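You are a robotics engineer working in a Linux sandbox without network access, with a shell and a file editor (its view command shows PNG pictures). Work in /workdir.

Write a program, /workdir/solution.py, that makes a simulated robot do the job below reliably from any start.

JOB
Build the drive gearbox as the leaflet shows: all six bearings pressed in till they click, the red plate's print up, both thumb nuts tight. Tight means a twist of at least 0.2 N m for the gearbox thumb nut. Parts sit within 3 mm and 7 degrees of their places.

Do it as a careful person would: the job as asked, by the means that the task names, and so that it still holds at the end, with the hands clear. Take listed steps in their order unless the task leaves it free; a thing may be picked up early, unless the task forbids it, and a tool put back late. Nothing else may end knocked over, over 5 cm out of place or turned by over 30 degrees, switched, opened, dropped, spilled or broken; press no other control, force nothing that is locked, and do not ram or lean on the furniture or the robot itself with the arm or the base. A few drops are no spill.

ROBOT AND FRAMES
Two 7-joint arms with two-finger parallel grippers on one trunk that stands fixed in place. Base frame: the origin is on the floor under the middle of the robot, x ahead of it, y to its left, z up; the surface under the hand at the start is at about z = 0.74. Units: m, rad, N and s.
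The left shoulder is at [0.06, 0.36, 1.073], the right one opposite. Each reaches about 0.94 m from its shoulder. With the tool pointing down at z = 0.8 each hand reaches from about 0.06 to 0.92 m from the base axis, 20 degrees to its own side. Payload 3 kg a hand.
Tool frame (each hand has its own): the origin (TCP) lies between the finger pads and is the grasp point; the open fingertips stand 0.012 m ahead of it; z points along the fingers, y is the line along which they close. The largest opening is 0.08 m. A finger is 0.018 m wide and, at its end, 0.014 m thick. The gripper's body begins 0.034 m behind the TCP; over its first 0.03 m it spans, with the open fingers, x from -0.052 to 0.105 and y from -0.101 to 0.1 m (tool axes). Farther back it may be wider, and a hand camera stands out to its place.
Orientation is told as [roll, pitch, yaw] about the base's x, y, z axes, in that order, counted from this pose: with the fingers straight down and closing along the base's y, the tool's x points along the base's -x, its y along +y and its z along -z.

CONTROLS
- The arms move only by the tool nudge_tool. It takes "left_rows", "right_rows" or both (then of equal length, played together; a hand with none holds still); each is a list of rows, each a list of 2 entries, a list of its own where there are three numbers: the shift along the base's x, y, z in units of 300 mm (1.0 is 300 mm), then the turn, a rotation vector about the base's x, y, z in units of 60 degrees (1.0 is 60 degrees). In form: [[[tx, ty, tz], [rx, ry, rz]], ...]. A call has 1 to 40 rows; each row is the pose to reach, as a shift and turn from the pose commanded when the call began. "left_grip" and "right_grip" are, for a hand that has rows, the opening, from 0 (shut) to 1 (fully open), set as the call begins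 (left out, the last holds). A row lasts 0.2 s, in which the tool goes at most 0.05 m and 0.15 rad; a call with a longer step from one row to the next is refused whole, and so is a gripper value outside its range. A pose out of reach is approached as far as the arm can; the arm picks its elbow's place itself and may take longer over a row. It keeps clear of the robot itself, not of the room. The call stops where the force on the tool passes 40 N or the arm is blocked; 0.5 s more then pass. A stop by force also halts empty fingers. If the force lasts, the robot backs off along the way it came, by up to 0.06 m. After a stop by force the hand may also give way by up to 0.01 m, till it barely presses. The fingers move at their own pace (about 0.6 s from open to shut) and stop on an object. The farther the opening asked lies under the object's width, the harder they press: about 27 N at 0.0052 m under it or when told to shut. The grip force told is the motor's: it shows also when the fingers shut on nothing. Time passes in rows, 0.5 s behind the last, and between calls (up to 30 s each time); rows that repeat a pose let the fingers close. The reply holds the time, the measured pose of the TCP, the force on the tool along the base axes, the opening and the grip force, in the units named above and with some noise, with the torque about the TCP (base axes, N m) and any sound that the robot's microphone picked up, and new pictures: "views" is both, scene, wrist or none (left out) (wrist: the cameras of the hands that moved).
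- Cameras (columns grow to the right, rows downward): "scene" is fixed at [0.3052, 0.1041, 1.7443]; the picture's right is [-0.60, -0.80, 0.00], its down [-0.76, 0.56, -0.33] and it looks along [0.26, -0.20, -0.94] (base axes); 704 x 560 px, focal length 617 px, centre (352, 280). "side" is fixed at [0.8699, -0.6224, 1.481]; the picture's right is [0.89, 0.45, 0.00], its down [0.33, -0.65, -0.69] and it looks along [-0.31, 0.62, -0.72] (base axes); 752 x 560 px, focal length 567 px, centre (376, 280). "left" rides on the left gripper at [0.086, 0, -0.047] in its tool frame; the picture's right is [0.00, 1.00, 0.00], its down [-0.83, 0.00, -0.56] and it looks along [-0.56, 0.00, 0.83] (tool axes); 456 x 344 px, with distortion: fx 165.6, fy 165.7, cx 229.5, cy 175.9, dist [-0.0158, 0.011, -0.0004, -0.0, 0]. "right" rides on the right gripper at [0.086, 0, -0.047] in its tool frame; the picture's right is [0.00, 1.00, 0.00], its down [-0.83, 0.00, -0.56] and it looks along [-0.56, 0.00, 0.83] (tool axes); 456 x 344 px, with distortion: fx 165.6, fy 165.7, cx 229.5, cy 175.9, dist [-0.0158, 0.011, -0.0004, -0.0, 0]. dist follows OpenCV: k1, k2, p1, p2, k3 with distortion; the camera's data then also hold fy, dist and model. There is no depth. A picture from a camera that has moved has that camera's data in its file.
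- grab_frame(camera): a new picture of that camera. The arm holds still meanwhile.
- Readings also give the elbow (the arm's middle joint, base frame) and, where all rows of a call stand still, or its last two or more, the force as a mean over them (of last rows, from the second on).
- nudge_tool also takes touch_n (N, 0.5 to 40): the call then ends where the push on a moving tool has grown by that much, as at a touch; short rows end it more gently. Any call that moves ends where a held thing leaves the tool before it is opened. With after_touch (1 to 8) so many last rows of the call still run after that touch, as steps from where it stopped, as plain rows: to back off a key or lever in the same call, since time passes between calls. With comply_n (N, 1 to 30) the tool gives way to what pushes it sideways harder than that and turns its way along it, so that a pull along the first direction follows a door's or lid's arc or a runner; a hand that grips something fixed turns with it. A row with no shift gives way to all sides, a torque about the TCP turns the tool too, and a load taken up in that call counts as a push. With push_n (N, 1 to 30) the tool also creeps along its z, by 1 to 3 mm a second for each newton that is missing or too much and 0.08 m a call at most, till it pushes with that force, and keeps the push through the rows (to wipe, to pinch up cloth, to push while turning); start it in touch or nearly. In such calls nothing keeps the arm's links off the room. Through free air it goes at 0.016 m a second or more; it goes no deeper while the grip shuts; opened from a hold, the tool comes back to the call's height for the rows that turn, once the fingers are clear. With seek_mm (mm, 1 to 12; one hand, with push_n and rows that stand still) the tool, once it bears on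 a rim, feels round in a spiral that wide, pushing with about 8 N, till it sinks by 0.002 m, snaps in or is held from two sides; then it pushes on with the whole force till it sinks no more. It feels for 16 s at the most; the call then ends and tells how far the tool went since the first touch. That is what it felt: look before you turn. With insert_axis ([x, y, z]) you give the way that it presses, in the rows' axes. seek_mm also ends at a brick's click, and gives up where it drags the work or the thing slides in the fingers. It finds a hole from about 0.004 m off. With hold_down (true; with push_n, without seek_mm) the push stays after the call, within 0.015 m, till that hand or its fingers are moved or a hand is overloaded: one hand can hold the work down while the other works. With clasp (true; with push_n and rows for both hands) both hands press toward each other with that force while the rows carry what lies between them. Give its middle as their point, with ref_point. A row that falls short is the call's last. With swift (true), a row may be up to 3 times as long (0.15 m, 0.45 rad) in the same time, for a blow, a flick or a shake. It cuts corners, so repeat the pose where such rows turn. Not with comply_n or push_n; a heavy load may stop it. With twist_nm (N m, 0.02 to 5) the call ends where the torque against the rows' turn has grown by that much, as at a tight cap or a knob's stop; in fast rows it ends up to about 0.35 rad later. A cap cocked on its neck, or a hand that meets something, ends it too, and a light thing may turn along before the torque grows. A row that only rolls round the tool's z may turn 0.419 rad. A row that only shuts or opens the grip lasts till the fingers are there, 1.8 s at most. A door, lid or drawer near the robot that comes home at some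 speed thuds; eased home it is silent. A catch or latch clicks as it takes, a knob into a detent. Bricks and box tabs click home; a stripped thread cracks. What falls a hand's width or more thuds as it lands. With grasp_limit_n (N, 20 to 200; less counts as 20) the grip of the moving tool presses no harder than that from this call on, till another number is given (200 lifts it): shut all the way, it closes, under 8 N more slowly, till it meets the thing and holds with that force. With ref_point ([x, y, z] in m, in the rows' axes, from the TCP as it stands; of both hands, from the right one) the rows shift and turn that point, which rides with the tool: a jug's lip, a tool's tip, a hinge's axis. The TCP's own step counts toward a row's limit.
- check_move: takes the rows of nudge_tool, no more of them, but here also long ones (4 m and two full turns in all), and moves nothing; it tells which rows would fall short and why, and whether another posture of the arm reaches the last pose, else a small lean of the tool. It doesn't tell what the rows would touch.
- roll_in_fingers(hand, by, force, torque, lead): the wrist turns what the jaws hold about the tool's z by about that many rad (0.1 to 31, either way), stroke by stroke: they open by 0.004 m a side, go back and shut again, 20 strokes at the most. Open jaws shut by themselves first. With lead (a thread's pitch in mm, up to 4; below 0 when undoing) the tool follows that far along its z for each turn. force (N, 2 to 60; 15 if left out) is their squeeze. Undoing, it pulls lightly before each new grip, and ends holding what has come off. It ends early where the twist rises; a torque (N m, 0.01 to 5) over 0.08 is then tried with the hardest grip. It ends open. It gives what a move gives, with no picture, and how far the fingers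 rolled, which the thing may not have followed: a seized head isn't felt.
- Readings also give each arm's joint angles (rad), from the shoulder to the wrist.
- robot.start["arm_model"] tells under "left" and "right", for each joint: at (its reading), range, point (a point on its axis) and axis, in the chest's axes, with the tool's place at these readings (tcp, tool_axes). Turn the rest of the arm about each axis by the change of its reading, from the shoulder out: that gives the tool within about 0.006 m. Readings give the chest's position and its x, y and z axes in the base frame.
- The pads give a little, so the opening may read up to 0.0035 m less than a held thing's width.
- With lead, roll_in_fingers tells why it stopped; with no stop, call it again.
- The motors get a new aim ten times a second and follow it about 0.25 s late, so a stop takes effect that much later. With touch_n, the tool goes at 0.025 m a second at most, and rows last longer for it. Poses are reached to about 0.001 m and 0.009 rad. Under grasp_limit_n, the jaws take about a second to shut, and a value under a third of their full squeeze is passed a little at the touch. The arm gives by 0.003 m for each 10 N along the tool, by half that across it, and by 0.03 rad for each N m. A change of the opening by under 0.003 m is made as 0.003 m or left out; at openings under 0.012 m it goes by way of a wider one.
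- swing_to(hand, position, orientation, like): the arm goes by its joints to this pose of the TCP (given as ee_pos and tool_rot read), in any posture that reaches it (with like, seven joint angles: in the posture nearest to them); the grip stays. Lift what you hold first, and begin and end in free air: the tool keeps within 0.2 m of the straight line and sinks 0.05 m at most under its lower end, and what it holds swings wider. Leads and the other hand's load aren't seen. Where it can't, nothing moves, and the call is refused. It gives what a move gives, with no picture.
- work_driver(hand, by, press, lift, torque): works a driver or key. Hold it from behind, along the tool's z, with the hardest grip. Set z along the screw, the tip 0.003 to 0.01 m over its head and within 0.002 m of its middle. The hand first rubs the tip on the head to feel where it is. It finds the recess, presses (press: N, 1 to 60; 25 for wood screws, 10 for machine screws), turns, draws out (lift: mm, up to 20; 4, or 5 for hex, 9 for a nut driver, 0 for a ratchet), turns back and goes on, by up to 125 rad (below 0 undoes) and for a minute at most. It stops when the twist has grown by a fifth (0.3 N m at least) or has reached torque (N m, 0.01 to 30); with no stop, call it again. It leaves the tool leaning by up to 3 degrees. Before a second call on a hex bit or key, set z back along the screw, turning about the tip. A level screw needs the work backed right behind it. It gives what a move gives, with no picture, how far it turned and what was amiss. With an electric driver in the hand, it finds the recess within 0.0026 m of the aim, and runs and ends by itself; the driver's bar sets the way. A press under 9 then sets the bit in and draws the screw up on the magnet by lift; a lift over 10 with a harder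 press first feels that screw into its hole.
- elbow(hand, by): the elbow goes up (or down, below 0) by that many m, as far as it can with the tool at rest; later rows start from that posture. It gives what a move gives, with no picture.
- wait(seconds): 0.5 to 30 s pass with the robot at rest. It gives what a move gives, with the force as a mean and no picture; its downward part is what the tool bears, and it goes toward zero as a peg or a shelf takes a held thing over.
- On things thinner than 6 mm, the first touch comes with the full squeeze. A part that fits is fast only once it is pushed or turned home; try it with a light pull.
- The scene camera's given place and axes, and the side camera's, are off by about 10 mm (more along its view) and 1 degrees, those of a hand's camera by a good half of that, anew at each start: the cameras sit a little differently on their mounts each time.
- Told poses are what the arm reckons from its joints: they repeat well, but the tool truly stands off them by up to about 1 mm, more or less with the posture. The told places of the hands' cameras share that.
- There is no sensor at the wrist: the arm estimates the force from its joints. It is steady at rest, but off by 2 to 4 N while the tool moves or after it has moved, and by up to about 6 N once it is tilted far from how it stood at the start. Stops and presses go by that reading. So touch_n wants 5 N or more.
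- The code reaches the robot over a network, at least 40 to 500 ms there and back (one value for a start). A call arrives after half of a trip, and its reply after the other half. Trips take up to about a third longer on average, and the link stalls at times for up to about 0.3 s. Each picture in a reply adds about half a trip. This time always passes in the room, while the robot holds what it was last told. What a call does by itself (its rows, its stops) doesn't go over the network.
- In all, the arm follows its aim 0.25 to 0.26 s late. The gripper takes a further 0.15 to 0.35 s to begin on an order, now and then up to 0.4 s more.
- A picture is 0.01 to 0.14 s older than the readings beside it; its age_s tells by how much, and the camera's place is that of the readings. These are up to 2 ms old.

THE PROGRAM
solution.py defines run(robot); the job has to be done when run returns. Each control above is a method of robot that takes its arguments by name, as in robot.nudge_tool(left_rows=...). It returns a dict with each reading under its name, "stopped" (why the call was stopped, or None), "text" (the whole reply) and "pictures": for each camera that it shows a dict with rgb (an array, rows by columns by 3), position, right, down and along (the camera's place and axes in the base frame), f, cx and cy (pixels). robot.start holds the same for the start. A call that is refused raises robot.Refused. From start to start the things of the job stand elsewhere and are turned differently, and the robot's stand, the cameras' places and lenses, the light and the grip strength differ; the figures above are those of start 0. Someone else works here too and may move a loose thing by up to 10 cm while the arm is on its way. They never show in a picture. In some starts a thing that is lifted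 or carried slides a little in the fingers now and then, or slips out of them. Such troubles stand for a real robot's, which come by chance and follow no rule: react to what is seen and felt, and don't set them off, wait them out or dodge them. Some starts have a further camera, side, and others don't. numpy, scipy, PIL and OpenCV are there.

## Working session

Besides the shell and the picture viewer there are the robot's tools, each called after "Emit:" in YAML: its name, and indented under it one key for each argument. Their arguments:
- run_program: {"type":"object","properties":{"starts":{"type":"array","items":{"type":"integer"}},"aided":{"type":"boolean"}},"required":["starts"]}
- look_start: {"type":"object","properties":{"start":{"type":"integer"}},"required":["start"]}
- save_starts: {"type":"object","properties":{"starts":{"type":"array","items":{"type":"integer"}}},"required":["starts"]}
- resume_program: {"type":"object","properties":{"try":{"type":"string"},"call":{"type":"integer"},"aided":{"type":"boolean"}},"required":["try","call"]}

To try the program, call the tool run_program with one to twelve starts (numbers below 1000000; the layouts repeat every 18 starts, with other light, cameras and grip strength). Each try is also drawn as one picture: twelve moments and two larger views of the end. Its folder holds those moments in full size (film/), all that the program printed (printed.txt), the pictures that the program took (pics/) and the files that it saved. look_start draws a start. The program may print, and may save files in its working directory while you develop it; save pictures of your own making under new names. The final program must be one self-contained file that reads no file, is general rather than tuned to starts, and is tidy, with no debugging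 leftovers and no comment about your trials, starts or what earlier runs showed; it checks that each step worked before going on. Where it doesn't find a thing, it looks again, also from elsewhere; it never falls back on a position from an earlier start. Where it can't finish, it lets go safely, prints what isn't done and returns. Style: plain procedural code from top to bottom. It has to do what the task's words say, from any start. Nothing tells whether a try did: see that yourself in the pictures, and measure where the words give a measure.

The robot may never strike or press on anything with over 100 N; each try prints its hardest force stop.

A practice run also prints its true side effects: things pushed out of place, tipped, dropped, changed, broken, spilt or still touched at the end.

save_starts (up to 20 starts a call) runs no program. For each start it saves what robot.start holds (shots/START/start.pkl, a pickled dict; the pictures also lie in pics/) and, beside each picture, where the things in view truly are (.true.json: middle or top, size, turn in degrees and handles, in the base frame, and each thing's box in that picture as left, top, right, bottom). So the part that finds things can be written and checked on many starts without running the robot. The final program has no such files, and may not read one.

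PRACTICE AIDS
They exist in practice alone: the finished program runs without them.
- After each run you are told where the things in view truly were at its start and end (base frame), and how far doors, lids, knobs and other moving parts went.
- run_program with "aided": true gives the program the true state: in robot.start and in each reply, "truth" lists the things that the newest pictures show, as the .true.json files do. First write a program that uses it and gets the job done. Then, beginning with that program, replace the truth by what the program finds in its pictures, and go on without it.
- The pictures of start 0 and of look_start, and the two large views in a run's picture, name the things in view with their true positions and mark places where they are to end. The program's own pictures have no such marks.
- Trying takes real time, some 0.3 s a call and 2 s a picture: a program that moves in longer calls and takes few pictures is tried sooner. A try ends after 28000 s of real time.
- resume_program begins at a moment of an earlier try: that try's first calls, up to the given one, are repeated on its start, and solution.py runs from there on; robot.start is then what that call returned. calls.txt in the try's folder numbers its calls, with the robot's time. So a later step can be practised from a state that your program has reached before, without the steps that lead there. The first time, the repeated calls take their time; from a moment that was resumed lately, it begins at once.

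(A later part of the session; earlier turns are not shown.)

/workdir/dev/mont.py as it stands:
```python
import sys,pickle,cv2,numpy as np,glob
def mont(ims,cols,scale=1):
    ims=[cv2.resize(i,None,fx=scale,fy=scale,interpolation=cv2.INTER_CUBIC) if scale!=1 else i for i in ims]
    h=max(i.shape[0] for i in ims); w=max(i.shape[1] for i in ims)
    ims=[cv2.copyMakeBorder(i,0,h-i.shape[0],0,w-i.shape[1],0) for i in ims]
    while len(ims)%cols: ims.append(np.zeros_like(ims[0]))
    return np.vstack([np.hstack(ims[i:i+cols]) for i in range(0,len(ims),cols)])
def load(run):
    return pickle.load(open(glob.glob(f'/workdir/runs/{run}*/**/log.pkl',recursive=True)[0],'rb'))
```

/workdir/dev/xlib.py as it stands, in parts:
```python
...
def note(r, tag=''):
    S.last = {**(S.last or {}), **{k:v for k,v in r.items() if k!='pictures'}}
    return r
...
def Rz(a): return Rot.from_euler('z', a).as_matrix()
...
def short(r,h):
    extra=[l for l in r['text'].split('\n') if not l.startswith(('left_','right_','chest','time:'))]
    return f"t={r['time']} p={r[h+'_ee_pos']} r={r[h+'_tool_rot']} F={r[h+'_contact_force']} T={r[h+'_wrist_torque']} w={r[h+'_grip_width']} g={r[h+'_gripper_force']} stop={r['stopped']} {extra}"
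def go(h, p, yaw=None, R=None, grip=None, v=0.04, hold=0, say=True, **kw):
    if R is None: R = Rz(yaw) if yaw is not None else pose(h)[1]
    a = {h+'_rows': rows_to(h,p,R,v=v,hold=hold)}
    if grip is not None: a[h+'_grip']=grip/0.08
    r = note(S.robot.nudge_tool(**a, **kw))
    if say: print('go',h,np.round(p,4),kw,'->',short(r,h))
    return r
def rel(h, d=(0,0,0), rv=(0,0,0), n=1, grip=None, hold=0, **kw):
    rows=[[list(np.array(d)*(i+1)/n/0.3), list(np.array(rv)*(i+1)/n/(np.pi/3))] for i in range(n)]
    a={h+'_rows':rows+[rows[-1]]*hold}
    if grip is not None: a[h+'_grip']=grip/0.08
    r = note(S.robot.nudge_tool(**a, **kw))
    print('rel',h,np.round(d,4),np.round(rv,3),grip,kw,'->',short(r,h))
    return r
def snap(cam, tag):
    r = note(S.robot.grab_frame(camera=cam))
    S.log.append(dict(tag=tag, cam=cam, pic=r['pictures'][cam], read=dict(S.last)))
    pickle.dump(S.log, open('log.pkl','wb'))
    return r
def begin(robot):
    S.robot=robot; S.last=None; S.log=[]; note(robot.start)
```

View /workdir/v/a.png

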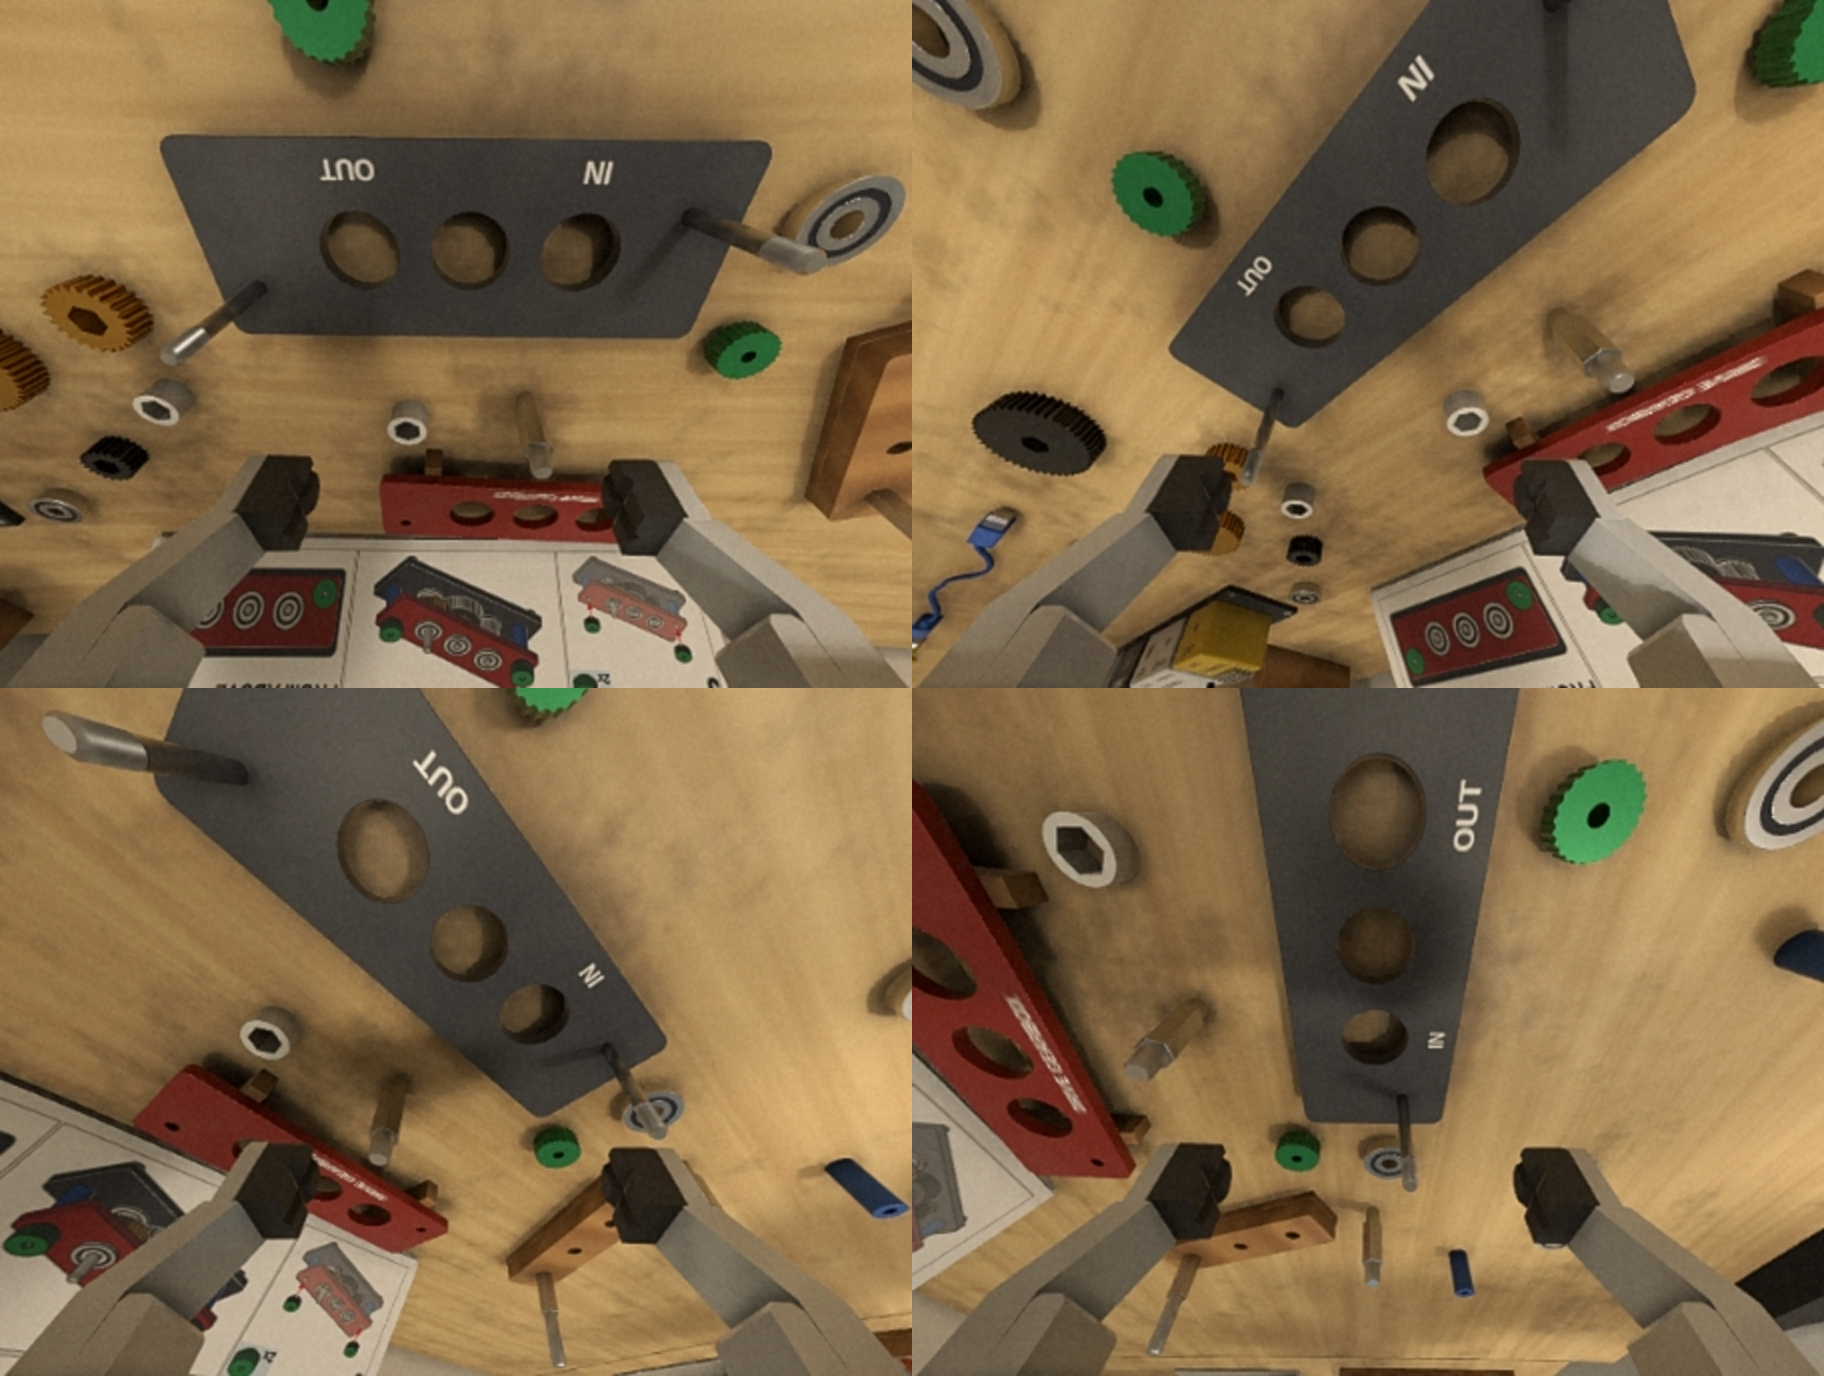

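View /workdir/v/b.png

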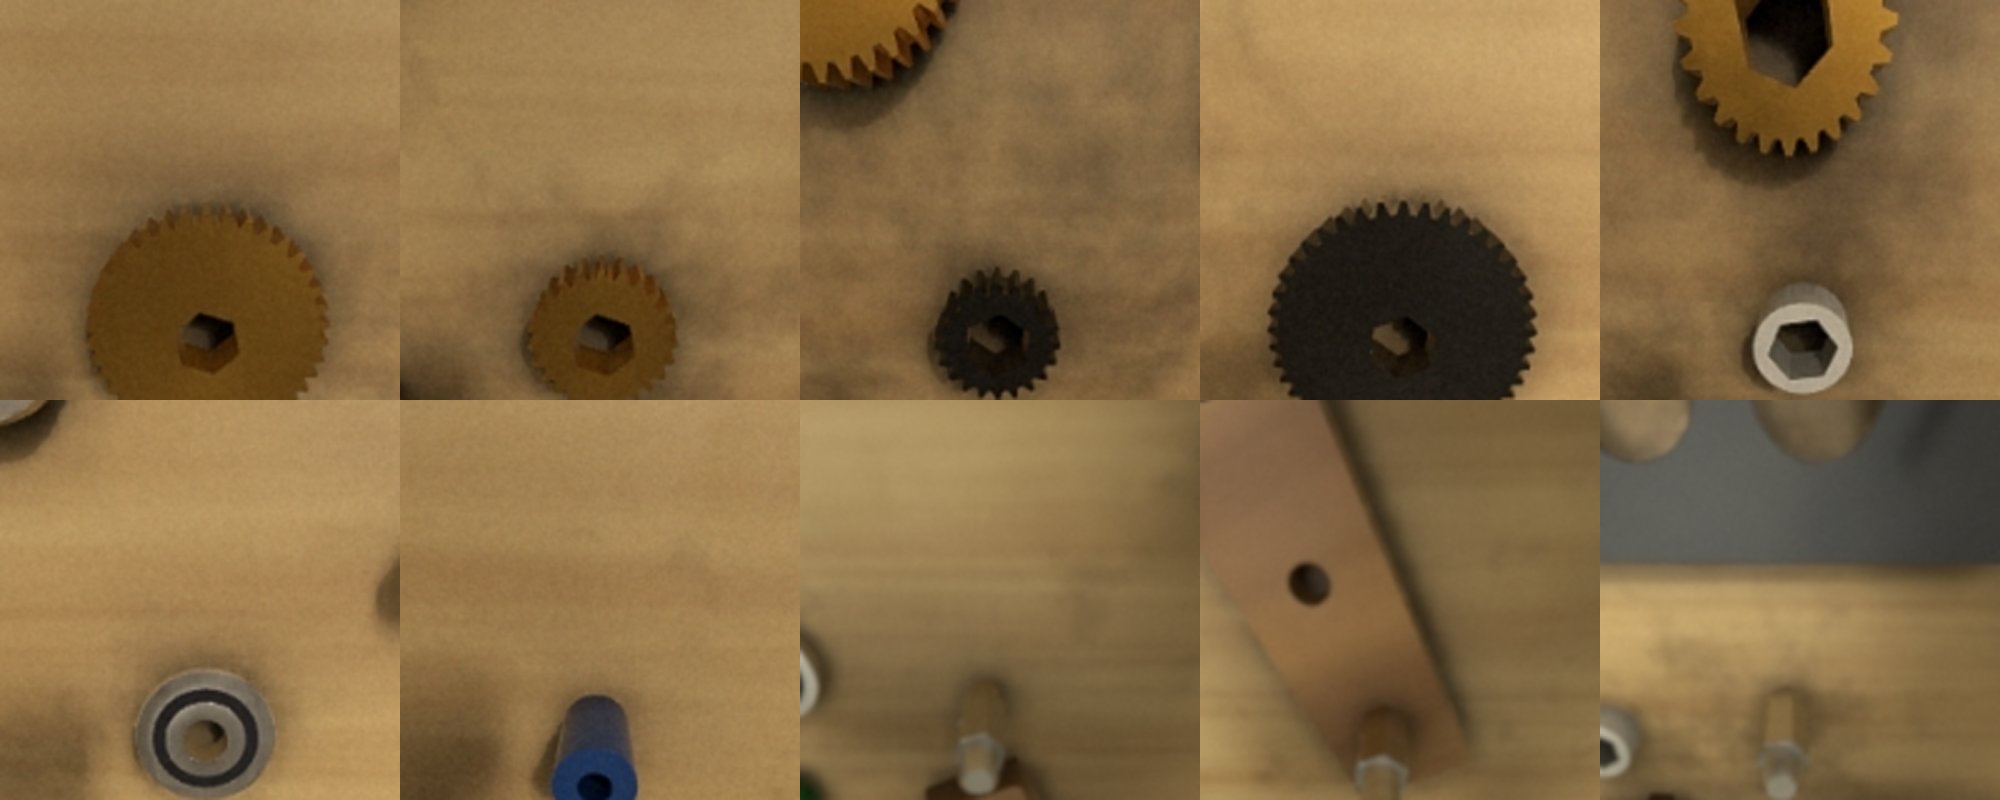

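```bash
cd /workdir; cat > dev/vis0.py <<'EOF'
import numpy as np, cv2
from scipy.spatial.transform import Rotation as Rot
from scipy.optimize import least_squares
def camera(pic, cal=None):
    A = np.array([pic['right'], pic['down'], pic['along']], float).T
    u,_,vt = np.linalg.svd(A); A=u@vt
    c = np.array(pic['position'], float)
    if cal is not None:
        c = c + A@cal[:3]; A = A@Rot.from_rotvec(cal[3:6]).as_matrix()
    return c, A
def project(pic, X, cal=None):
    c, A = camera(pic, cal)
    q = (np.asarray(X)-c)@A
    z = np.maximum(q[...,2],1e-3)
    x, y = q[...,0]/z, q[...,1]/z
    if 'dist' in pic:
        k1,k2,p1,p2,k3 = pic['dist']; r2=np.minimum(x*x+y*y,4)
        s = 1+k1*r2+k2*r2*r2+k3*r2**3
        x, y = x*s+2*p1*x*y+p2*(r2+2*x*x), y*s+p1*(r2+2*y*y)+2*p2*x*y
    return np.stack([pic['f']*x+pic['cx'], pic.get('fy',pic['f'])*y+pic['cy']],-1)
def sample(img, uv):
    sh=uv.shape[:-1]; m=uv.reshape(-1,sh[-1],2).astype(np.float32)
    return cv2.remap(img, m[...,0], m[...,1], cv2.INTER_CUBIC, borderMode=cv2.BORDER_REPLICATE).reshape(*sh,-1)
def ortho(pic, centre, half, z, res=0.0002, cal=None, yaw=0):
    hx,hy = half if np.ndim(half) else (half,half)
    gx,gy = np.meshgrid(np.arange(-hx,hx,res), -np.arange(-hy,hy,res))
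    c,s=np.cos(yaw),np.sin(yaw)
    X = np.stack([centre[0]+c*gx-s*gy, centre[1]+s*gx+c*gy, np.full_like(gx,z)],-1)
    return sample(pic['rgb'], project(pic,X,cal))
def circle(c, r, z, n=48):
    a=np.arange(n)*2*np.pi/n
    return np.c_[c[0]+r*np.cos(a), c[1]+r*np.sin(a), np.full(n,z)], np.c_[-np.sin(a),np.cos(a),np.zeros(n)]
def line(a,b,n):
    a,b=np.array(a,float),np.array(b,float); t=(np.arange(n)[:,None]+.5)/n
    return a+(b-a)*t, np.tile((b-a)/np.linalg.norm(b-a),(n,1))
def join(l): return np.vstack([a for a,b in l]), np.vstack([b for a,b in l])
def place(PT, x,y,yaw):
    R=Rot.from_euler('z',yaw).as_matrix(); return PT[0]@R.T+[x,y,0], PT[1]@R.T
def match(pic, P, T, cal, reach):
    img=pic.setdefault('fl', np.sqrt(pic['rgb'].astype(np.float32)/255)) if 'fl' not in pic else pic['fl']
    uv=project(pic,P,cal); t=project(pic,P+T*1e-4,cal)-uv; t/=np.linalg.norm(t,axis=1)[:,None]+1e-12
    n=np.c_[t[:,1],-t[:,0]]
    s=np.arange(-reach-1,reach+1.01,0.5)
    prof=sum(sample(img, uv[:,None]+s[None,:,None]*n[:,None]+k*t[:,None]) for k in (-1,0,1))/3
    g=np.linalg.norm(prof[:,2:]-prof[:,:-2],axis=2); s=s[1:-1]
    k=np.argmax(g[:,1:-1],1)+1; i=np.arange(len(k))
    a,b,c=g[i,k-1],g[i,k],g[i,k+1]
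    ok=(b>=a)&(b>=c)&(b>0.02)
    off=s[k]+0.5*np.clip(0.5*(a-c)/np.minimum(a-2*b+c,-1e-9),-1,1)
    h,w=img.shape[:2]; ok&=(uv[:,0]>4)&(uv[:,0]<w-5)&(uv[:,1]>4)&(uv[:,1]<h-5)
    return uv+off[:,None]*n, n, ok*np.minimum(b/0.06,1)
def fit(x0, views, reaches=(8,5,3,2,2), prior=None):
    """views: function x -> list of (pic,P,T,cal)"""
    x=np.array(x0,float)
    for reach in reaches:
        M=[match(p,P,T,cal,reach) for p,P,T,cal in views(x)]
        def res(x):
            r=[w*np.sum((project(p,P,cal)-q)*n,1) for (p,P,T,cal),(q,n,w) in zip(views(x),M)]
            return np.concatenate(r+([prior(x)] if prior else []))
        o=least_squares(res,x,loss='cauchy',f_scale=max(0.3,reach/6),x_scale='jac',diff_step=None); x=o.x
    r=res(x); return x, np.median(np.abs(r[r!=0])), o
def draw(pic,P,cal,k=2,img=None):
    im=cv2.resize(pic['rgb'][:,:,::-1],None,fx=k,fy=k,interpolation=cv2.INTER_CUBIC) if img is None else img
    for u in project(pic,P,cal):
        if abs(u).max()<2000: cv2.circle(im,tuple(np.round(((u+.5)*k-.5)*16).astype(int)),12,(255,0,255),-1,cv2.LINE_AA,4)
    return im
EOF
cat > dev/c1.py <<'EOF'
import sys; sys.path.insert(0,'/workdir/dev')
from mont import *; from vis0 import *
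np.set_printoptions(precision=4,suppress=True,linewidth=160)
L=load('003'); pics=[l['pic'] for l in L[:7]]
def base(z,L2,W2,r,d):
    return join([circle((k*d,0),r,z,32) for k in(-1,0,1)]+[line((-L2+.008,s*W2,z),(L2-.008,s*W2,z),30) for s in(-1,1)]+[line((s*L2,-W2+.008,z),(s*L2,W2-.008,z),12) for s in(-1,1)])
def views(x):
    P,T=place(base(*x[9:14]),*x[6:9]); return [(p,P,T,x[:6]) for p in pics]
x0=np.r_[np.zeros(6),0.59,-0.085,-np.pi/2,0.748,0.097,0.036,0.0143,0.0381]
x,e,o=fit(x0,views,(12,10,8,5,3,2,2),prior=lambda x:np.r_[(x[9:]-x0[9:])*[1000,100,100,100,100],x[:3]/0.05,x[3:6]/0.1])
print(x,e)
x,e,o=fit(x,views,(2,2),prior=lambda x:[(x[9]-.748)*1e4]); print(x*1000,e)
for p in pics:
    y,e,o=fit(x[6:9],lambda y:[(p,*place(base(*x[9:14]),*y),x[:6])],(2,2)); print((y-x[6:9])*1000,e)
np.save('dev/cal3r.npy',x)
cv2.imwrite('v/a.png',mont([draw(p,P,c) for p,P,T,c in views(x)][1:5],2))
cv2.imwrite('v/b.png',mont([ortho(p,x[6:8],(.11,.045),x[9],.00025,x[:6],x[8])[:,:,::-1] for p in pics[:4]],2))
EOF
python3 dev/c1.py
```

```text
[-0.0028  0.0036  0.0027 -0.0066  0.0308 -0.0541  0.589  -0.0818 -1.5194  0.7481  0.1005  0.0383  0.0154  0.0432] 0.28950015591464784
[   -2.8426     3.495      2.7416    -6.6936    31.1884   -54.7405   589.0172   -81.8391 -1518.5816   748.0009   100.5064    38.2941    15.3773    43.2252] 0.29100674682836036
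[-0.0725  0.0475 -1.8391] 0.38366744417333065
[-0.1837 -0.1073  0.7495] 0.2017300263177247
[ 0.1002 -0.129   1.3098] 0.11136297209703482
[ 0.4135 -0.0759 -1.5276] 0.11709330977782147
[-0.634   0.4504 -1.4147] 0.21289373438878345
[-0.0718 -0.025  -0.9542] 0.11852664828408721
[ 0.1486  0.1236 -0.744 ] 0.13075176819921167
```

View /workdir/v/b.png

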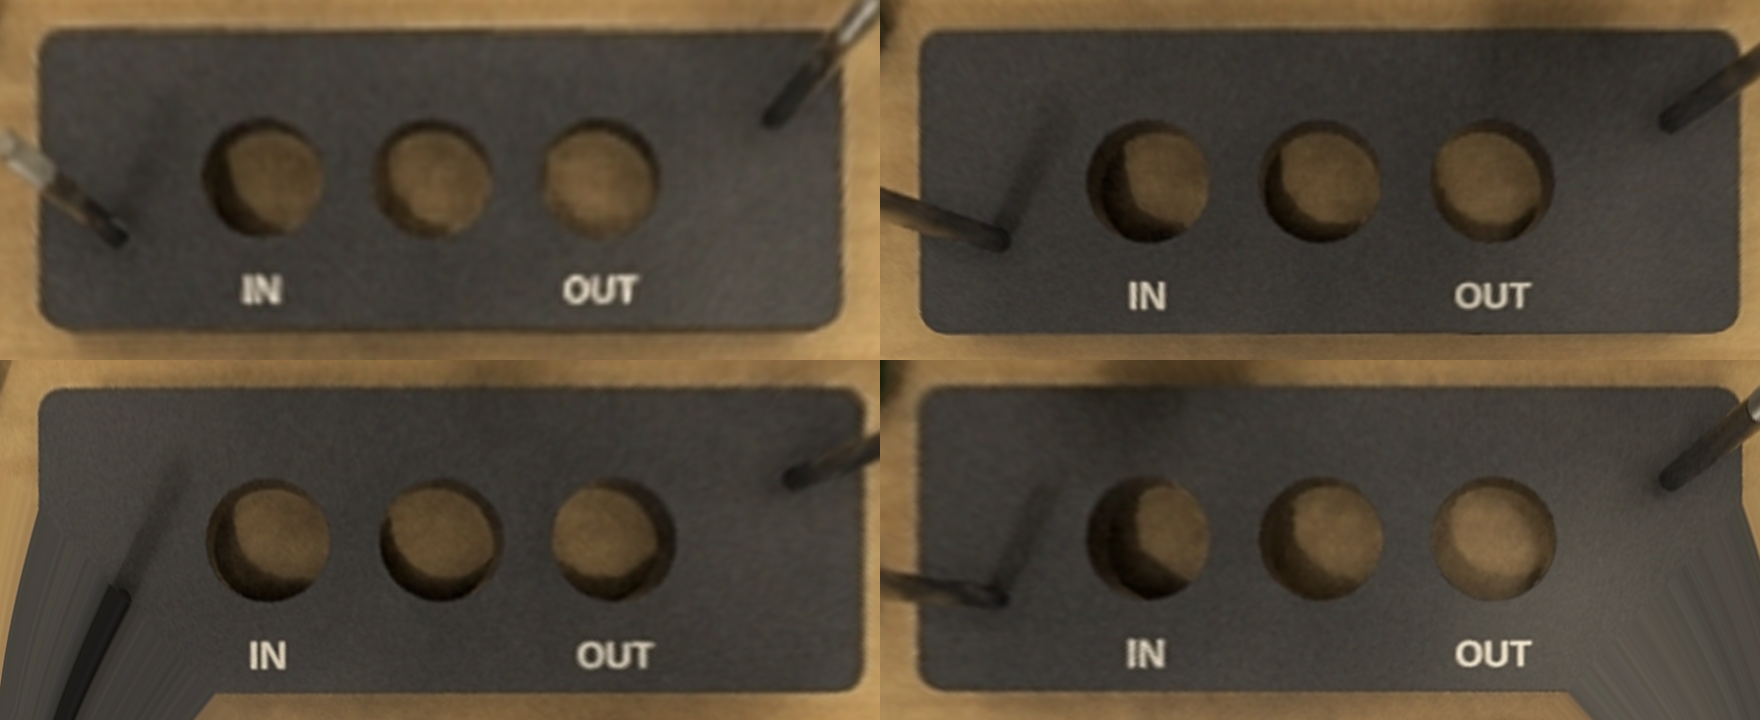

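```bash
cd /workdir; cat > dev/c1.py <<'EOF'
import sys; sys.path.insert(0,'/workdir/dev')
from mont import *; from vis0 import *
np.set_printoptions(precision=3,suppress=True,linewidth=160)
L=load('003'); pics=[l['pic'] for l in L[:7]]
def base(z,L2,W2,r,d):
    return join([circle((k*d,0),r,z,32) for k in(-1,0,1)]+[line((-L2+.008,s*W2,z),(L2-.008,s*W2,z),30) for s in(-1,1)]+[line((s*L2,-W2+.008,z),(s*L2,W2-.008,z),12) for s in(-1,1)])
def views(x):
    P,T=place(base(*x[9:14]),*x[6:9]); return [(p,P,T,x[:6]) for p in pics]
for z in (0.748,0.752):
  x0=np.r_[np.zeros(6),0.59,-0.085,-np.pi/2,z,0.097,0.036,0.0145,0.041]
  x,e,o=fit(x0,views,(12,10,8,8,5,5,3,2,2),prior=lambda x:np.r_[(x[6:]-x0[6:])*[1e4,1e4,1e4,1e4,1e4,1e4,1e3,1e3],x[:3]/0.05,x[3:6]/0.1])
  print(x*1000,e)
  x,e,o=fit(x,views,(3,2,2,2),prior=lambda x:[(x[9]-z)*1e4]); print(x*1000,e)
for p in pics:
    y,e,o=fit(x[6:9],lambda y:[(p,*place(base(*x[9:14]),*y),x[:6])],(2,2)); print((y-x[6:9])*1000,e)
np.save('dev/cal3r.npy',x)
cv2.imwrite('v/a.png',mont([draw(p,P,c) for p,P,T,c in views(x)][1:5],2))
cv2.imwrite('v/b.png',mont([ortho(p,x[6:8],(.11,.045),x[9],.00025,x[:6],x[8])[:,:,::-1] for p in pics[:4]],2))
EOF
python3 dev/c1.py
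```

```text
[   -2.222    -0.552    10.593   -18.343    12.182    -5.772   589.115   -82.077 -1570.796   748.001    97.014    35.994    14.411    40.481] 0.36866982970938456
[    0.165     1.733     5.586   -12.246    -8.771     1.241   589.198   -81.933 -1586.602   748.001   102.663    37.435    15.003    42.193] 0.31058541415957946
[   -1.371     4.509     1.079   -11.015     6.209    -9.514   589.156   -81.91  -1570.796   752.001   101.079    37.801    15.156    42.61 ] 0.30585337282131186
[   -2.8       5.771    -0.574    -6.517    30.795   -54.28    589.021   -81.83  -1519.175   752.001   100.516    38.295    15.38     43.232] 0.2890826236163917
[-0.083  0.009 -1.898] 0.3823239100859125
[-0.18  -0.106  0.775] 0.20493993874526922
[ 0.095 -0.124  1.262] 0.1038780482121907
[ 0.395 -0.079 -1.51 ] 0.11329681323550247
[-0.647  0.448 -1.448] 0.20944049993777125
[-0.072 -0.014 -0.985] 0.1181091762371053
[ 0.149  0.112 -0.731] 0.12885043615541988
```

```bash
cd /workdir; cat > dev/c2.py <<'EOF'
import sys; sys.path.insert(0,'/workdir/dev')
from mont import *; from vis0 import *
np.set_printoptions(precision=2,suppress=True,linewidth=160)
L=load('003'); pics=[l['pic'] for l in L[:7]]
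x=np.load('dev/cal3r.npy')
def base(z,L2,W2,r,d,ox=0,oy=0):
    return join([circle((k*d+ox,oy),r,z,32) for k in(-1,0,1)]+[line((-L2+.008,s*W2,z),(L2-.008,s*W2,z),30) for s in(-1,1)]+[line((s*L2,-W2+.008,z),(s*L2,W2-.008,z),12) for s in(-1,1)])
ims=[]
for l,p in zip(L,pics):
    v=lambda y:[(p,*place(base(x[9],x[10],*y[6:]),*x[6:9]),y[:6])]
    y,e,o=fit(np.r_[x[:6],x[11:14],0,0],v,(8,5,3,2,2)); print(y*1000,round(e,3),p['age_s'],l['read']['right_tool_rot'],l['read']['right_ee_pos'])
    ims.append(draw(p,v(y)[0][1],y[:6]))
cv2.imwrite('v/a.png',mont([i[:480] for i in ims[:6]],2))
EOF
python3 dev/c2.py
```

```text
[ -0.92   3.74  -0.92 -16.41  24.77 -57.78  38.18  13.68  41.6   -2.55  -1.03] 0.159 0.095 [-0.002, 0.002, 0.0] [0.5895, -0.0848, 0.8999]
[ -0.67   5.45   2.26  -4.18  31.78 -53.02  37.31  13.52  40.47  -2.16  -1.52] 0.144 0.102 [0.0, 0.002, 0.0] [0.6299, -0.0852, 0.8306]
[ -0.86   2.31   1.51 -10.7   30.23 -52.24  37.28  13.69  40.29  -3.8   -1.25] 0.113 0.08 [0.002, -0.002, -0.801] [0.6177, -0.1137, 0.8297]
[ -2.32   5.66   0.9   -6.04  33.44 -54.64  37.86  15.31  42.9   -0.54   0.04] 0.084 0.087 [-0.002, -0.002, 0.806] [0.6179, -0.0567, 0.8299]
[ -3.32   5.35   2.59  -7.71  31.36 -55.86  37.59  15.18  42.66  -0.84  -0.06] 0.126 0.096 [-0.002, 0.001, 1.567] [0.5908, -0.0451, 0.8301]
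[  4.93   3.65 -16.55  -4.33  25.81 -58.37  41.85  16.88  47.31   9.84  -0.16] 0.11 0.097 [0.005, 0.003, 2.4] [0.5603, -0.0577, 0.8297]
[ -4.56   5.75   2.85  -3.93  28.2  -55.73  37.4   15.05  42.22  -2.45  -0.09] 0.122 0.106 [0.0, 0.0, 2.998] [0.5504, -0.0798, 0.8307]
```

View /workdir/v/a.png

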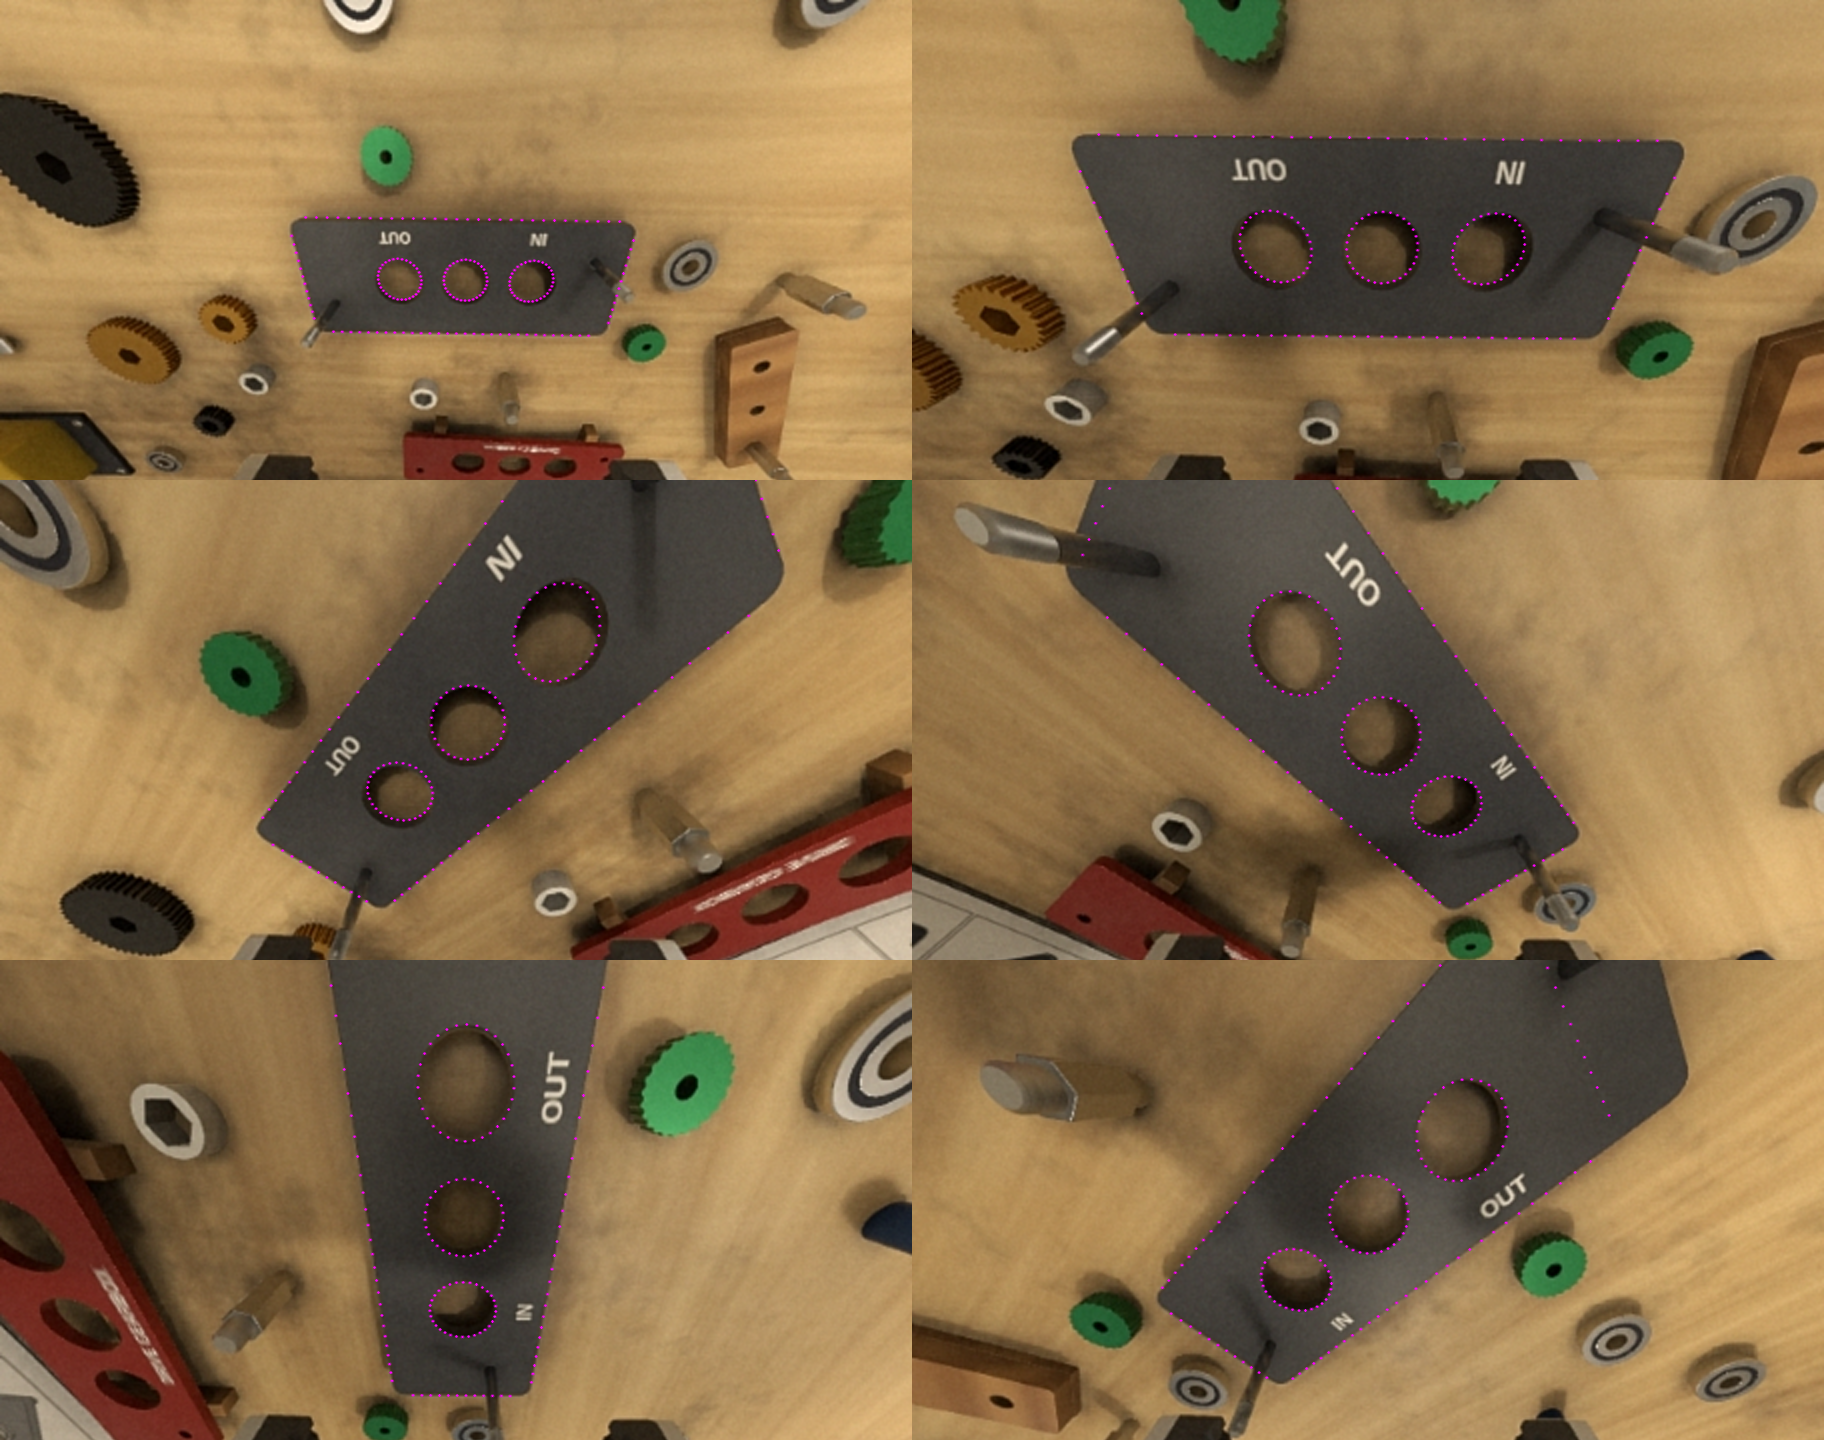

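```bash
cd /workdir; cat >> dev/vis0.py <<'EOF'
def unproject(pic, uv, z, cal=None):
    c,A=camera(pic,cal)
    x=(uv[0]-pic['cx'])/pic['f']; y=(uv[1]-pic['cy'])/pic.get('fy',pic['f'])
    d=A@[x,y,1]; X=c+d*(z-c[2])/d[2]
    for _ in range(4):
        e=np.array(uv)-project(pic,X,cal); x+=e[0]/pic['f']; y+=e[1]/pic['f']
        d=A@[x,y,1]; X=c+d*(z-c[2])/d[2]
    return X
def ring_find(pic, c, z, cal, half=0.02):
    res=0.0005; im=ortho(pic,c,half+0.017,z,res,cal).astype(np.float32).mean(2)
    g=np.arange(-30,31)*res; r=np.hypot(*np.meshgrid(g,g))
    t=np.where((r>0.0096)&(r<0.012),0,1).astype(np.float32); m=((r>0.006)&(r<0.015)).astype(np.float32)
    s=np.nan_to_num(cv2.matchTemplate(im,t,cv2.TM_CCOEFF_NORMED,mask=m),posinf=0,neginf=0)
    i,j=np.unravel_index(s.argmax(),s.shape)
    return np.array([c[0]-half-0.017+(j+30)*res, c[1]+half+0.017-(i+30)*res]), s.max()
def ring_points(pic,c,z,cal,r0=0.0108):
    """pixels on the middle line of the dark seal"""
    lum=(pic['rgb'].astype(np.float32)/255).mean(2)
    for it in range(3):
        a=np.arange(48)*2*np.pi/48; s=np.linspace(-0.003,0.003,25); d=np.c_[np.cos(a),np.sin(a),0*a]
        X=np.r_[c[:2],z]+d[:,None]*(r0+s)[None,:,None]
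        p=sample(lum,project(pic,X,cal))[...,0]
        bg=p[:,:1]+(p[:,-1:]-p[:,:1])*np.linspace(0,1,25)
        w=np.maximum(1-p/bg,0); w=np.maximum(w-0.3*w.max(1,keepdims=True),0); off=(w*s).sum(1)/(w.sum(1)+1e-9)
        co=np.linalg.lstsq(np.c_[d[:,:2],np.ones(48)],off,rcond=None)[0]
        pts=np.r_[c[:2],z]+d*(r0+off)[:,None]
        c=c[:2]+co[:2]; r0+=co[2]
    return c,r0,project(pic,pts,cal),np.std(off-np.c_[d[:,:2],np.ones(48)]@co)
EOF
cat > dev/c3.py <<'EOF'
import sys; sys.path.insert(0,'/workdir/dev')
from mont import *; from vis0 import *
np.set_printoptions(precision=2,suppress=True,linewidth=160)
L=load('003'); pics=[l['pic'] for l in L[:14]]
B=[(0.461,0.066),(0.462,-0.13),(0.446,0.149),(0.573,0.053),(0.395,-0.165),(0.775,-0.37)]
cal=np.zeros(6); z=0.749
for it in range(3):
  obs=[]
  for i,p in enumerate(pics):
    for j,b in enumerate(B):
        u=project(p,np.r_[b,z],cal)
        if not(25<u[0]<430 and 25<u[1]<230) or np.linalg.norm(np.r_[b,z]-p['position'])>0.25: continue
        c,s=ring_find(p,b,z,cal)
        if s<0.7: continue
        c,r,pts,e=ring_points(p,c,z,cal)
        if e<0.0002: obs.append((i,j,project(p,np.r_[c,z],cal)))
        if it==2: print(i,j,c*1000,round(r*1000,2),round(e*1000,2),round(s,2),u)
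  def res(x):
    b=x[6:].reshape(-1,2)
    return np.r_[np.concatenate([project(pics[i],np.r_[b[j],z],x[:6])-u for i,j,u in obs]),(b-B).ravel(),x[:6]]
  o=least_squares(res,np.r_[cal,np.ravel(B)],x_scale=0.01); cal=o.x[:6]; B=o.x[6:].reshape(-1,2); print(o.x*1000, np.abs(o.fun[:2*len(obs)]).mean())
np.save('dev/cal3r.npy',cal)
EOF
python3 dev/c3.py
```

```text
[   0.36    5.96    7.16    1.23   -3.8   -18.46  458.81   64.07  461.82 -128.59  446.    149.    577.89   54.37  393.96 -164.09  774.89 -363.2 ] 0.028577610089466847
[   0.36    5.95    7.15    1.2    -3.74  -18.4   458.81   64.07  461.8  -128.6   446.    149.    577.9    54.37  393.95 -164.09  774.88 -363.2 ] 0.0314378388085208
5 1 [ 461.77 -128.63] 10.34 0.09 0.81 [351.64 190.81]
5 3 [578.01  54.46] 10.37 0.09 0.8 [142.7  215.43]
6 1 [ 461.91 -128.55] 10.31 0.13 0.8 [282.6  227.41]
6 3 [577.85  54.35] 10.45 0.08 0.86 [ 72.92 156.33]
9 5 [ 774.88 -363.2 ] 10.46 0.07 0.85 [136.15 212.27]
12 1 [ 461.81 -128.58] 10.34 0.05 0.79 [231.67 146.09]
13 1 [ 461.78 -128.61] 10.35 0.06 0.84 [155.45 203.62]
13 4 [ 393.95 -164.09] 10.48 0.06 0.87 [45.75 97.52]
[   0.37    5.95    7.15    1.21   -3.75  -18.4   458.81   64.07  461.8  -128.6   446.    149.    577.9    54.37  393.95 -164.1   774.88 -363.2 ] 0.031352411987874085
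```

```bash
cd /workdir; cat > dev/e2.py <<'EOF'
def run(robot):
    begin(robot)
    go('left',[0.40,0.45,1.0],0,say=False)
    for h,b in (('right',(0.462,-0.13)),('left',(0.446,0.149))):
        b=np.r_[b,0.749]
        go(h,b+[0,0,0.12],0,say=False)
        for yaw,off,tilt in [(0,(0.03,0,0.12),(0,0)),(0,(0.08,0,0.07),(0,0)),(0,(0.0,0,0.05),(0,0)),(0,(0.03,0.06,0.06),(0,0)),(0,(0.03,-0.06,0.06),(0,0)),
              (1.2,(0.03,0,0.06),(0,0)),(1.2,(0.0,0,0.06),(0,0)),(-1.2,(0.03,0,0.06),(0,0)),(-1.2,(0.0,0,0.06),(0,0)),(0,(0.03,0,0.07),(0,-0.4)),(0,(0.03,0,0.09),(0,0.3)),(0,(0.03,0,0.09),(0.35,0)),(0,(0.03,0,0.09),(-0.35,0))]:
            go(h,b+Rz(yaw)@off,R=Rz(yaw)@Rot.from_rotvec([*tilt,0]).as_matrix(),hold=1,say=False); snap(h,'cal')
        p=b+[-0.06,0.0,0.04]
        go(h,p,0,grip=0,hold=3); snap(h,'shut')
        for d in ([0.0003,0,0],[0.0003,0,0],[0.0003,0,0],[-0.0003,0,0],[-0.0003,0,0],[-0.0003,0,0],[0,0.0005,0],[0,-0.0005,0],[0,0,0]):
            rel(h,d)
        print(short(note(robot.wait(seconds=2)),h))
        go(h,[p[0],p[1],0.76],0)
        r=rel(h,[0,0,-0.015],n=5,touch_n=6); print(r['text'].split('chest')[-1])
        rel(h,[0,0,0],hold=2)
        rel(h,[0,0,-0.003],hold=2)
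        rel(h,[0,0,-0.003],hold=2)
        rel(h,[0,0,0.02],hold=2)
        go(h,[p[0],p[1],0.9],0,grip=0.08,say=False)
        go(h,[0.4,-0.45 if h=='right' else 0.45,1.0],0,say=False)
EOF
sed -i "s/extra=\[l for l in r\['text'\].split('\\\\n') if not l.startswith(('left_','right_','chest','time:'))\]/extra=[l for l in r['text'].split('\\\\n') if not l.startswith(('left_','right_','chest','time:','left joints','right joints'))]/" dev/xlib.py; grep extra= dev/xlib.py; cat dev/xlib.py dev/e2.py > solution.py
```

```text
    extra=[l for l in r['text'].split('\n') if not l.startswith(('left_','right_','chest','time:','left joints','right joints'))]
```

Emit:
run_program:
  starts: [3]

```text
start 3: the program ran to its end; ended at 107 s after 95 calls; force stops 2, the hardest at 40 N; side effects: none; picture: runs/004_start3/film.png
truly, at the start (base frame, m): gearbox base middle [0.59, -0.085, 0.771], turned -90.0 degrees; front plate middle [0.755, -0.04, 0.757], turned -94.0 degrees; short gear shaft middle [0.59, 0.122, 0.764], turned -134.0 degrees; short gear shaft middle [0.672, -0.05, 0.764], turned 160.0 degrees; long gear shaft middle [0.73, 0.162, 0.78], turned -66.0 degrees; small black gear middle [0.721, -0.295, 0.746], turned -5.0 degrees; large black gear middle [0.531, -0.295, 0.746], turned -68.0 degrees; small bronze gear middle [0.621, -0.245, 0.746], turned 12.0 degrees; large bronze gear middle [0.649, -0.324, 0.746], turned 134.0 degrees; white spacer middle [0.673, -0.241, 0.747], turned -142.0 degrees; white spacer middle [0.686, -0.113, 0.747], turned 61.0 degrees; blue standoff middle [0.418, -0.078, 0.755], turned 73.0 degrees; blue standoff middle [0.515, 0.193, 0.755], turned 18.0 degrees; gearbox bearing middle [0.461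, 0.066, 0.745], turned -145.0 degrees; gearbox bearing middle [0.462, -0.13, 0.745], turned -44.0 degrees; gearbox bearing middle [0.446, 0.149, 0.745], turned 152.0 degrees
truly, at the end (base frame, m): gearbox base middle [0.59, -0.085, 0.771], turned -90.0 degrees; front plate middle [0.755, -0.04, 0.757], turned -94.0 degrees; short gear shaft middle [0.59, 0.122, 0.764], turned -134.0 degrees; short gear shaft middle [0.672, -0.05, 0.764], turned 160.0 degrees; long gear shaft middle [0.73, 0.162, 0.78], turned -66.0 degrees; small black gear middle [0.721, -0.295, 0.746], turned -5.0 degrees; large black gear middle [0.531, -0.295, 0.746], turned -68.0 degrees; small bronze gear middle [0.621, -0.245, 0.746], turned 12.0 degrees; large bronze gear middle [0.649, -0.324, 0.746], turned 134.0 degrees; white spacer middle [0.673, -0.241, 0.747], turned -142.0 degrees; white spacer middle [0.686, -0.113, 0.747], turned 61.0 degrees; blue standoff middle [0.418, -0.078, 0.755], turned 73.0 degrees; blue standoff middle [0.515, 0.193, 0.755], turned 18.0 degrees; gearbox bearing middle [0.461, 0.066, 0.745], turned -145.0 degrees; gearbox bearing middle [0.462, -0.13, 0.745], turned -44.0 degrees; gearbox bearing middle [0.446, 0.149, 0.745], turned 152.0 degrees
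4, 0.05, 0.08] w=0.0 g=30.2 stop=None ['stops so far: 1, the hardest at 40 N']
rel left [ 0.     -0.0005  0.    ] [0 0 0] None {} -> t=92.6 p=[0.3865, 0.1491, 0.7889] r=[-0.002, -0.002, 0.0] F=[-0.2, 0.2, 0.8] T=[-0.03, 0.07, 0.09] w=0.0 g=30.5 stop=None ['stops so far: 1, the hardest at 40 N']
rel left [0 0 0] [0 0 0] None {} -> t=93.4 p=[0.3865, 0.1491, 0.7889] r=[-0.002, -0.002, 0.0] F=[-0.1, 0.2, 0.9] T=[-0.05, 0.07, 0.08] w=0.0 g=30.3 stop=None ['stops so far: 1, the hardest at 40 N']
t=96.0 p=[0.3865, 0.1491, 0.7889] r=[-0.002, -0.002, 0.0] F=[-0.2, 0.2, 0.9] T=[-0.04, 0.07, 0.08] w=0.0 g=30.0 stop=None ['stops so far: 1, the hardest at 40 N']
go left [0.386 0.149 0.76 ] {} -> t=96.8 p=[0.3862, 0.1492, 0.7597] r=[-0.002, 0.0, 0.0] F=[-0.9, 1.1, 1.2] T=[-0.09, -0.04, 0.21] w=0.0 g=30.3 stop=None ['stops so far: 1, the hardest at 40 N']
rel left [ 0.     0.    -0.015] [0 0 0] None {'touch_n': 6} -> t=98.3 p=[0.386, 0.1502, 0.7536] r=[-0.001, 0.002, 0.002] F=[0.2, 0.8, 1.8] T=[-0.01, 0.1, 0.16] w=0.01 g=0.1 stop=stopped in row 5 (left hand): the force on the tool passed its limit at 40 N (the readings are from after the stop); the commanded pose is now the measured one ['stops so far: 2, the hardest at 40 N', 'stopped in row 5 (left hand): the force on the tool passed its limit at 40 N (the readings are from after the stop); the commanded pose is now the measured one']
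 axes: [[1.0, 0.0, -0.0004], [0.0, 1.0, 0.0001], [0.0004, -0.0001, 1.0]]
stops so far: 2, the hardest at 40 N
stopped in row 5 (left hand): the force on the tool passed its limit at 40 N (the readings are from after the stop); the commanded pose is now the measured one
rel left [0 0 0] [0 0 0] None {} -> t=99.5 p=[0.3861, 0.1501, 0.7523] r=[-0.001, -0.001, 0.0] F=[-0.2, 0.7, 0.5] T=[-0.03, 0.07, 0.14] w=0.0 g=0.1 stop=None ['stops so far: 2, the hardest at 40 N']
rel left [ 0.     0.    -0.003] [0 0 0] None {} -> t=100.7 p=[0.3862, 0.1499, 0.7523] r=[-0.001, -0.001, 0.0] F=[-2.7, 1.8, 10.1] T=[0.06, 0.16, 0.05] w=0.0001 g=0.3 stop=None ['stops so far: 2, the hardest at 40 N']
rel left [ 0.     0.    -0.003] [0 0 0] None {} -> t=101.9 p=[0.3862, 0.1498, 0.7522] r=[-0.001, 0.0, 0.0] F=[-4.6, 3.3, 18.7] T=[0.13, 0.21, 0.06] w=0.0001 g=0.6 stop=None ['stops so far: 2, the hardest at 40 N']
rel left [0.   0.   0.02] [0 0 0] None {} -> t=103.1 p=[0.3859, 0.1499, 0.766] r=[-0.003, -0.001, 0.0] F=[0.6, 1.1, 0.5] T=[-0.07, 0.12, 0.04] w=0.0 g=0.0 stop=None ['stops so far: 2, the hardest at 40 N']
```

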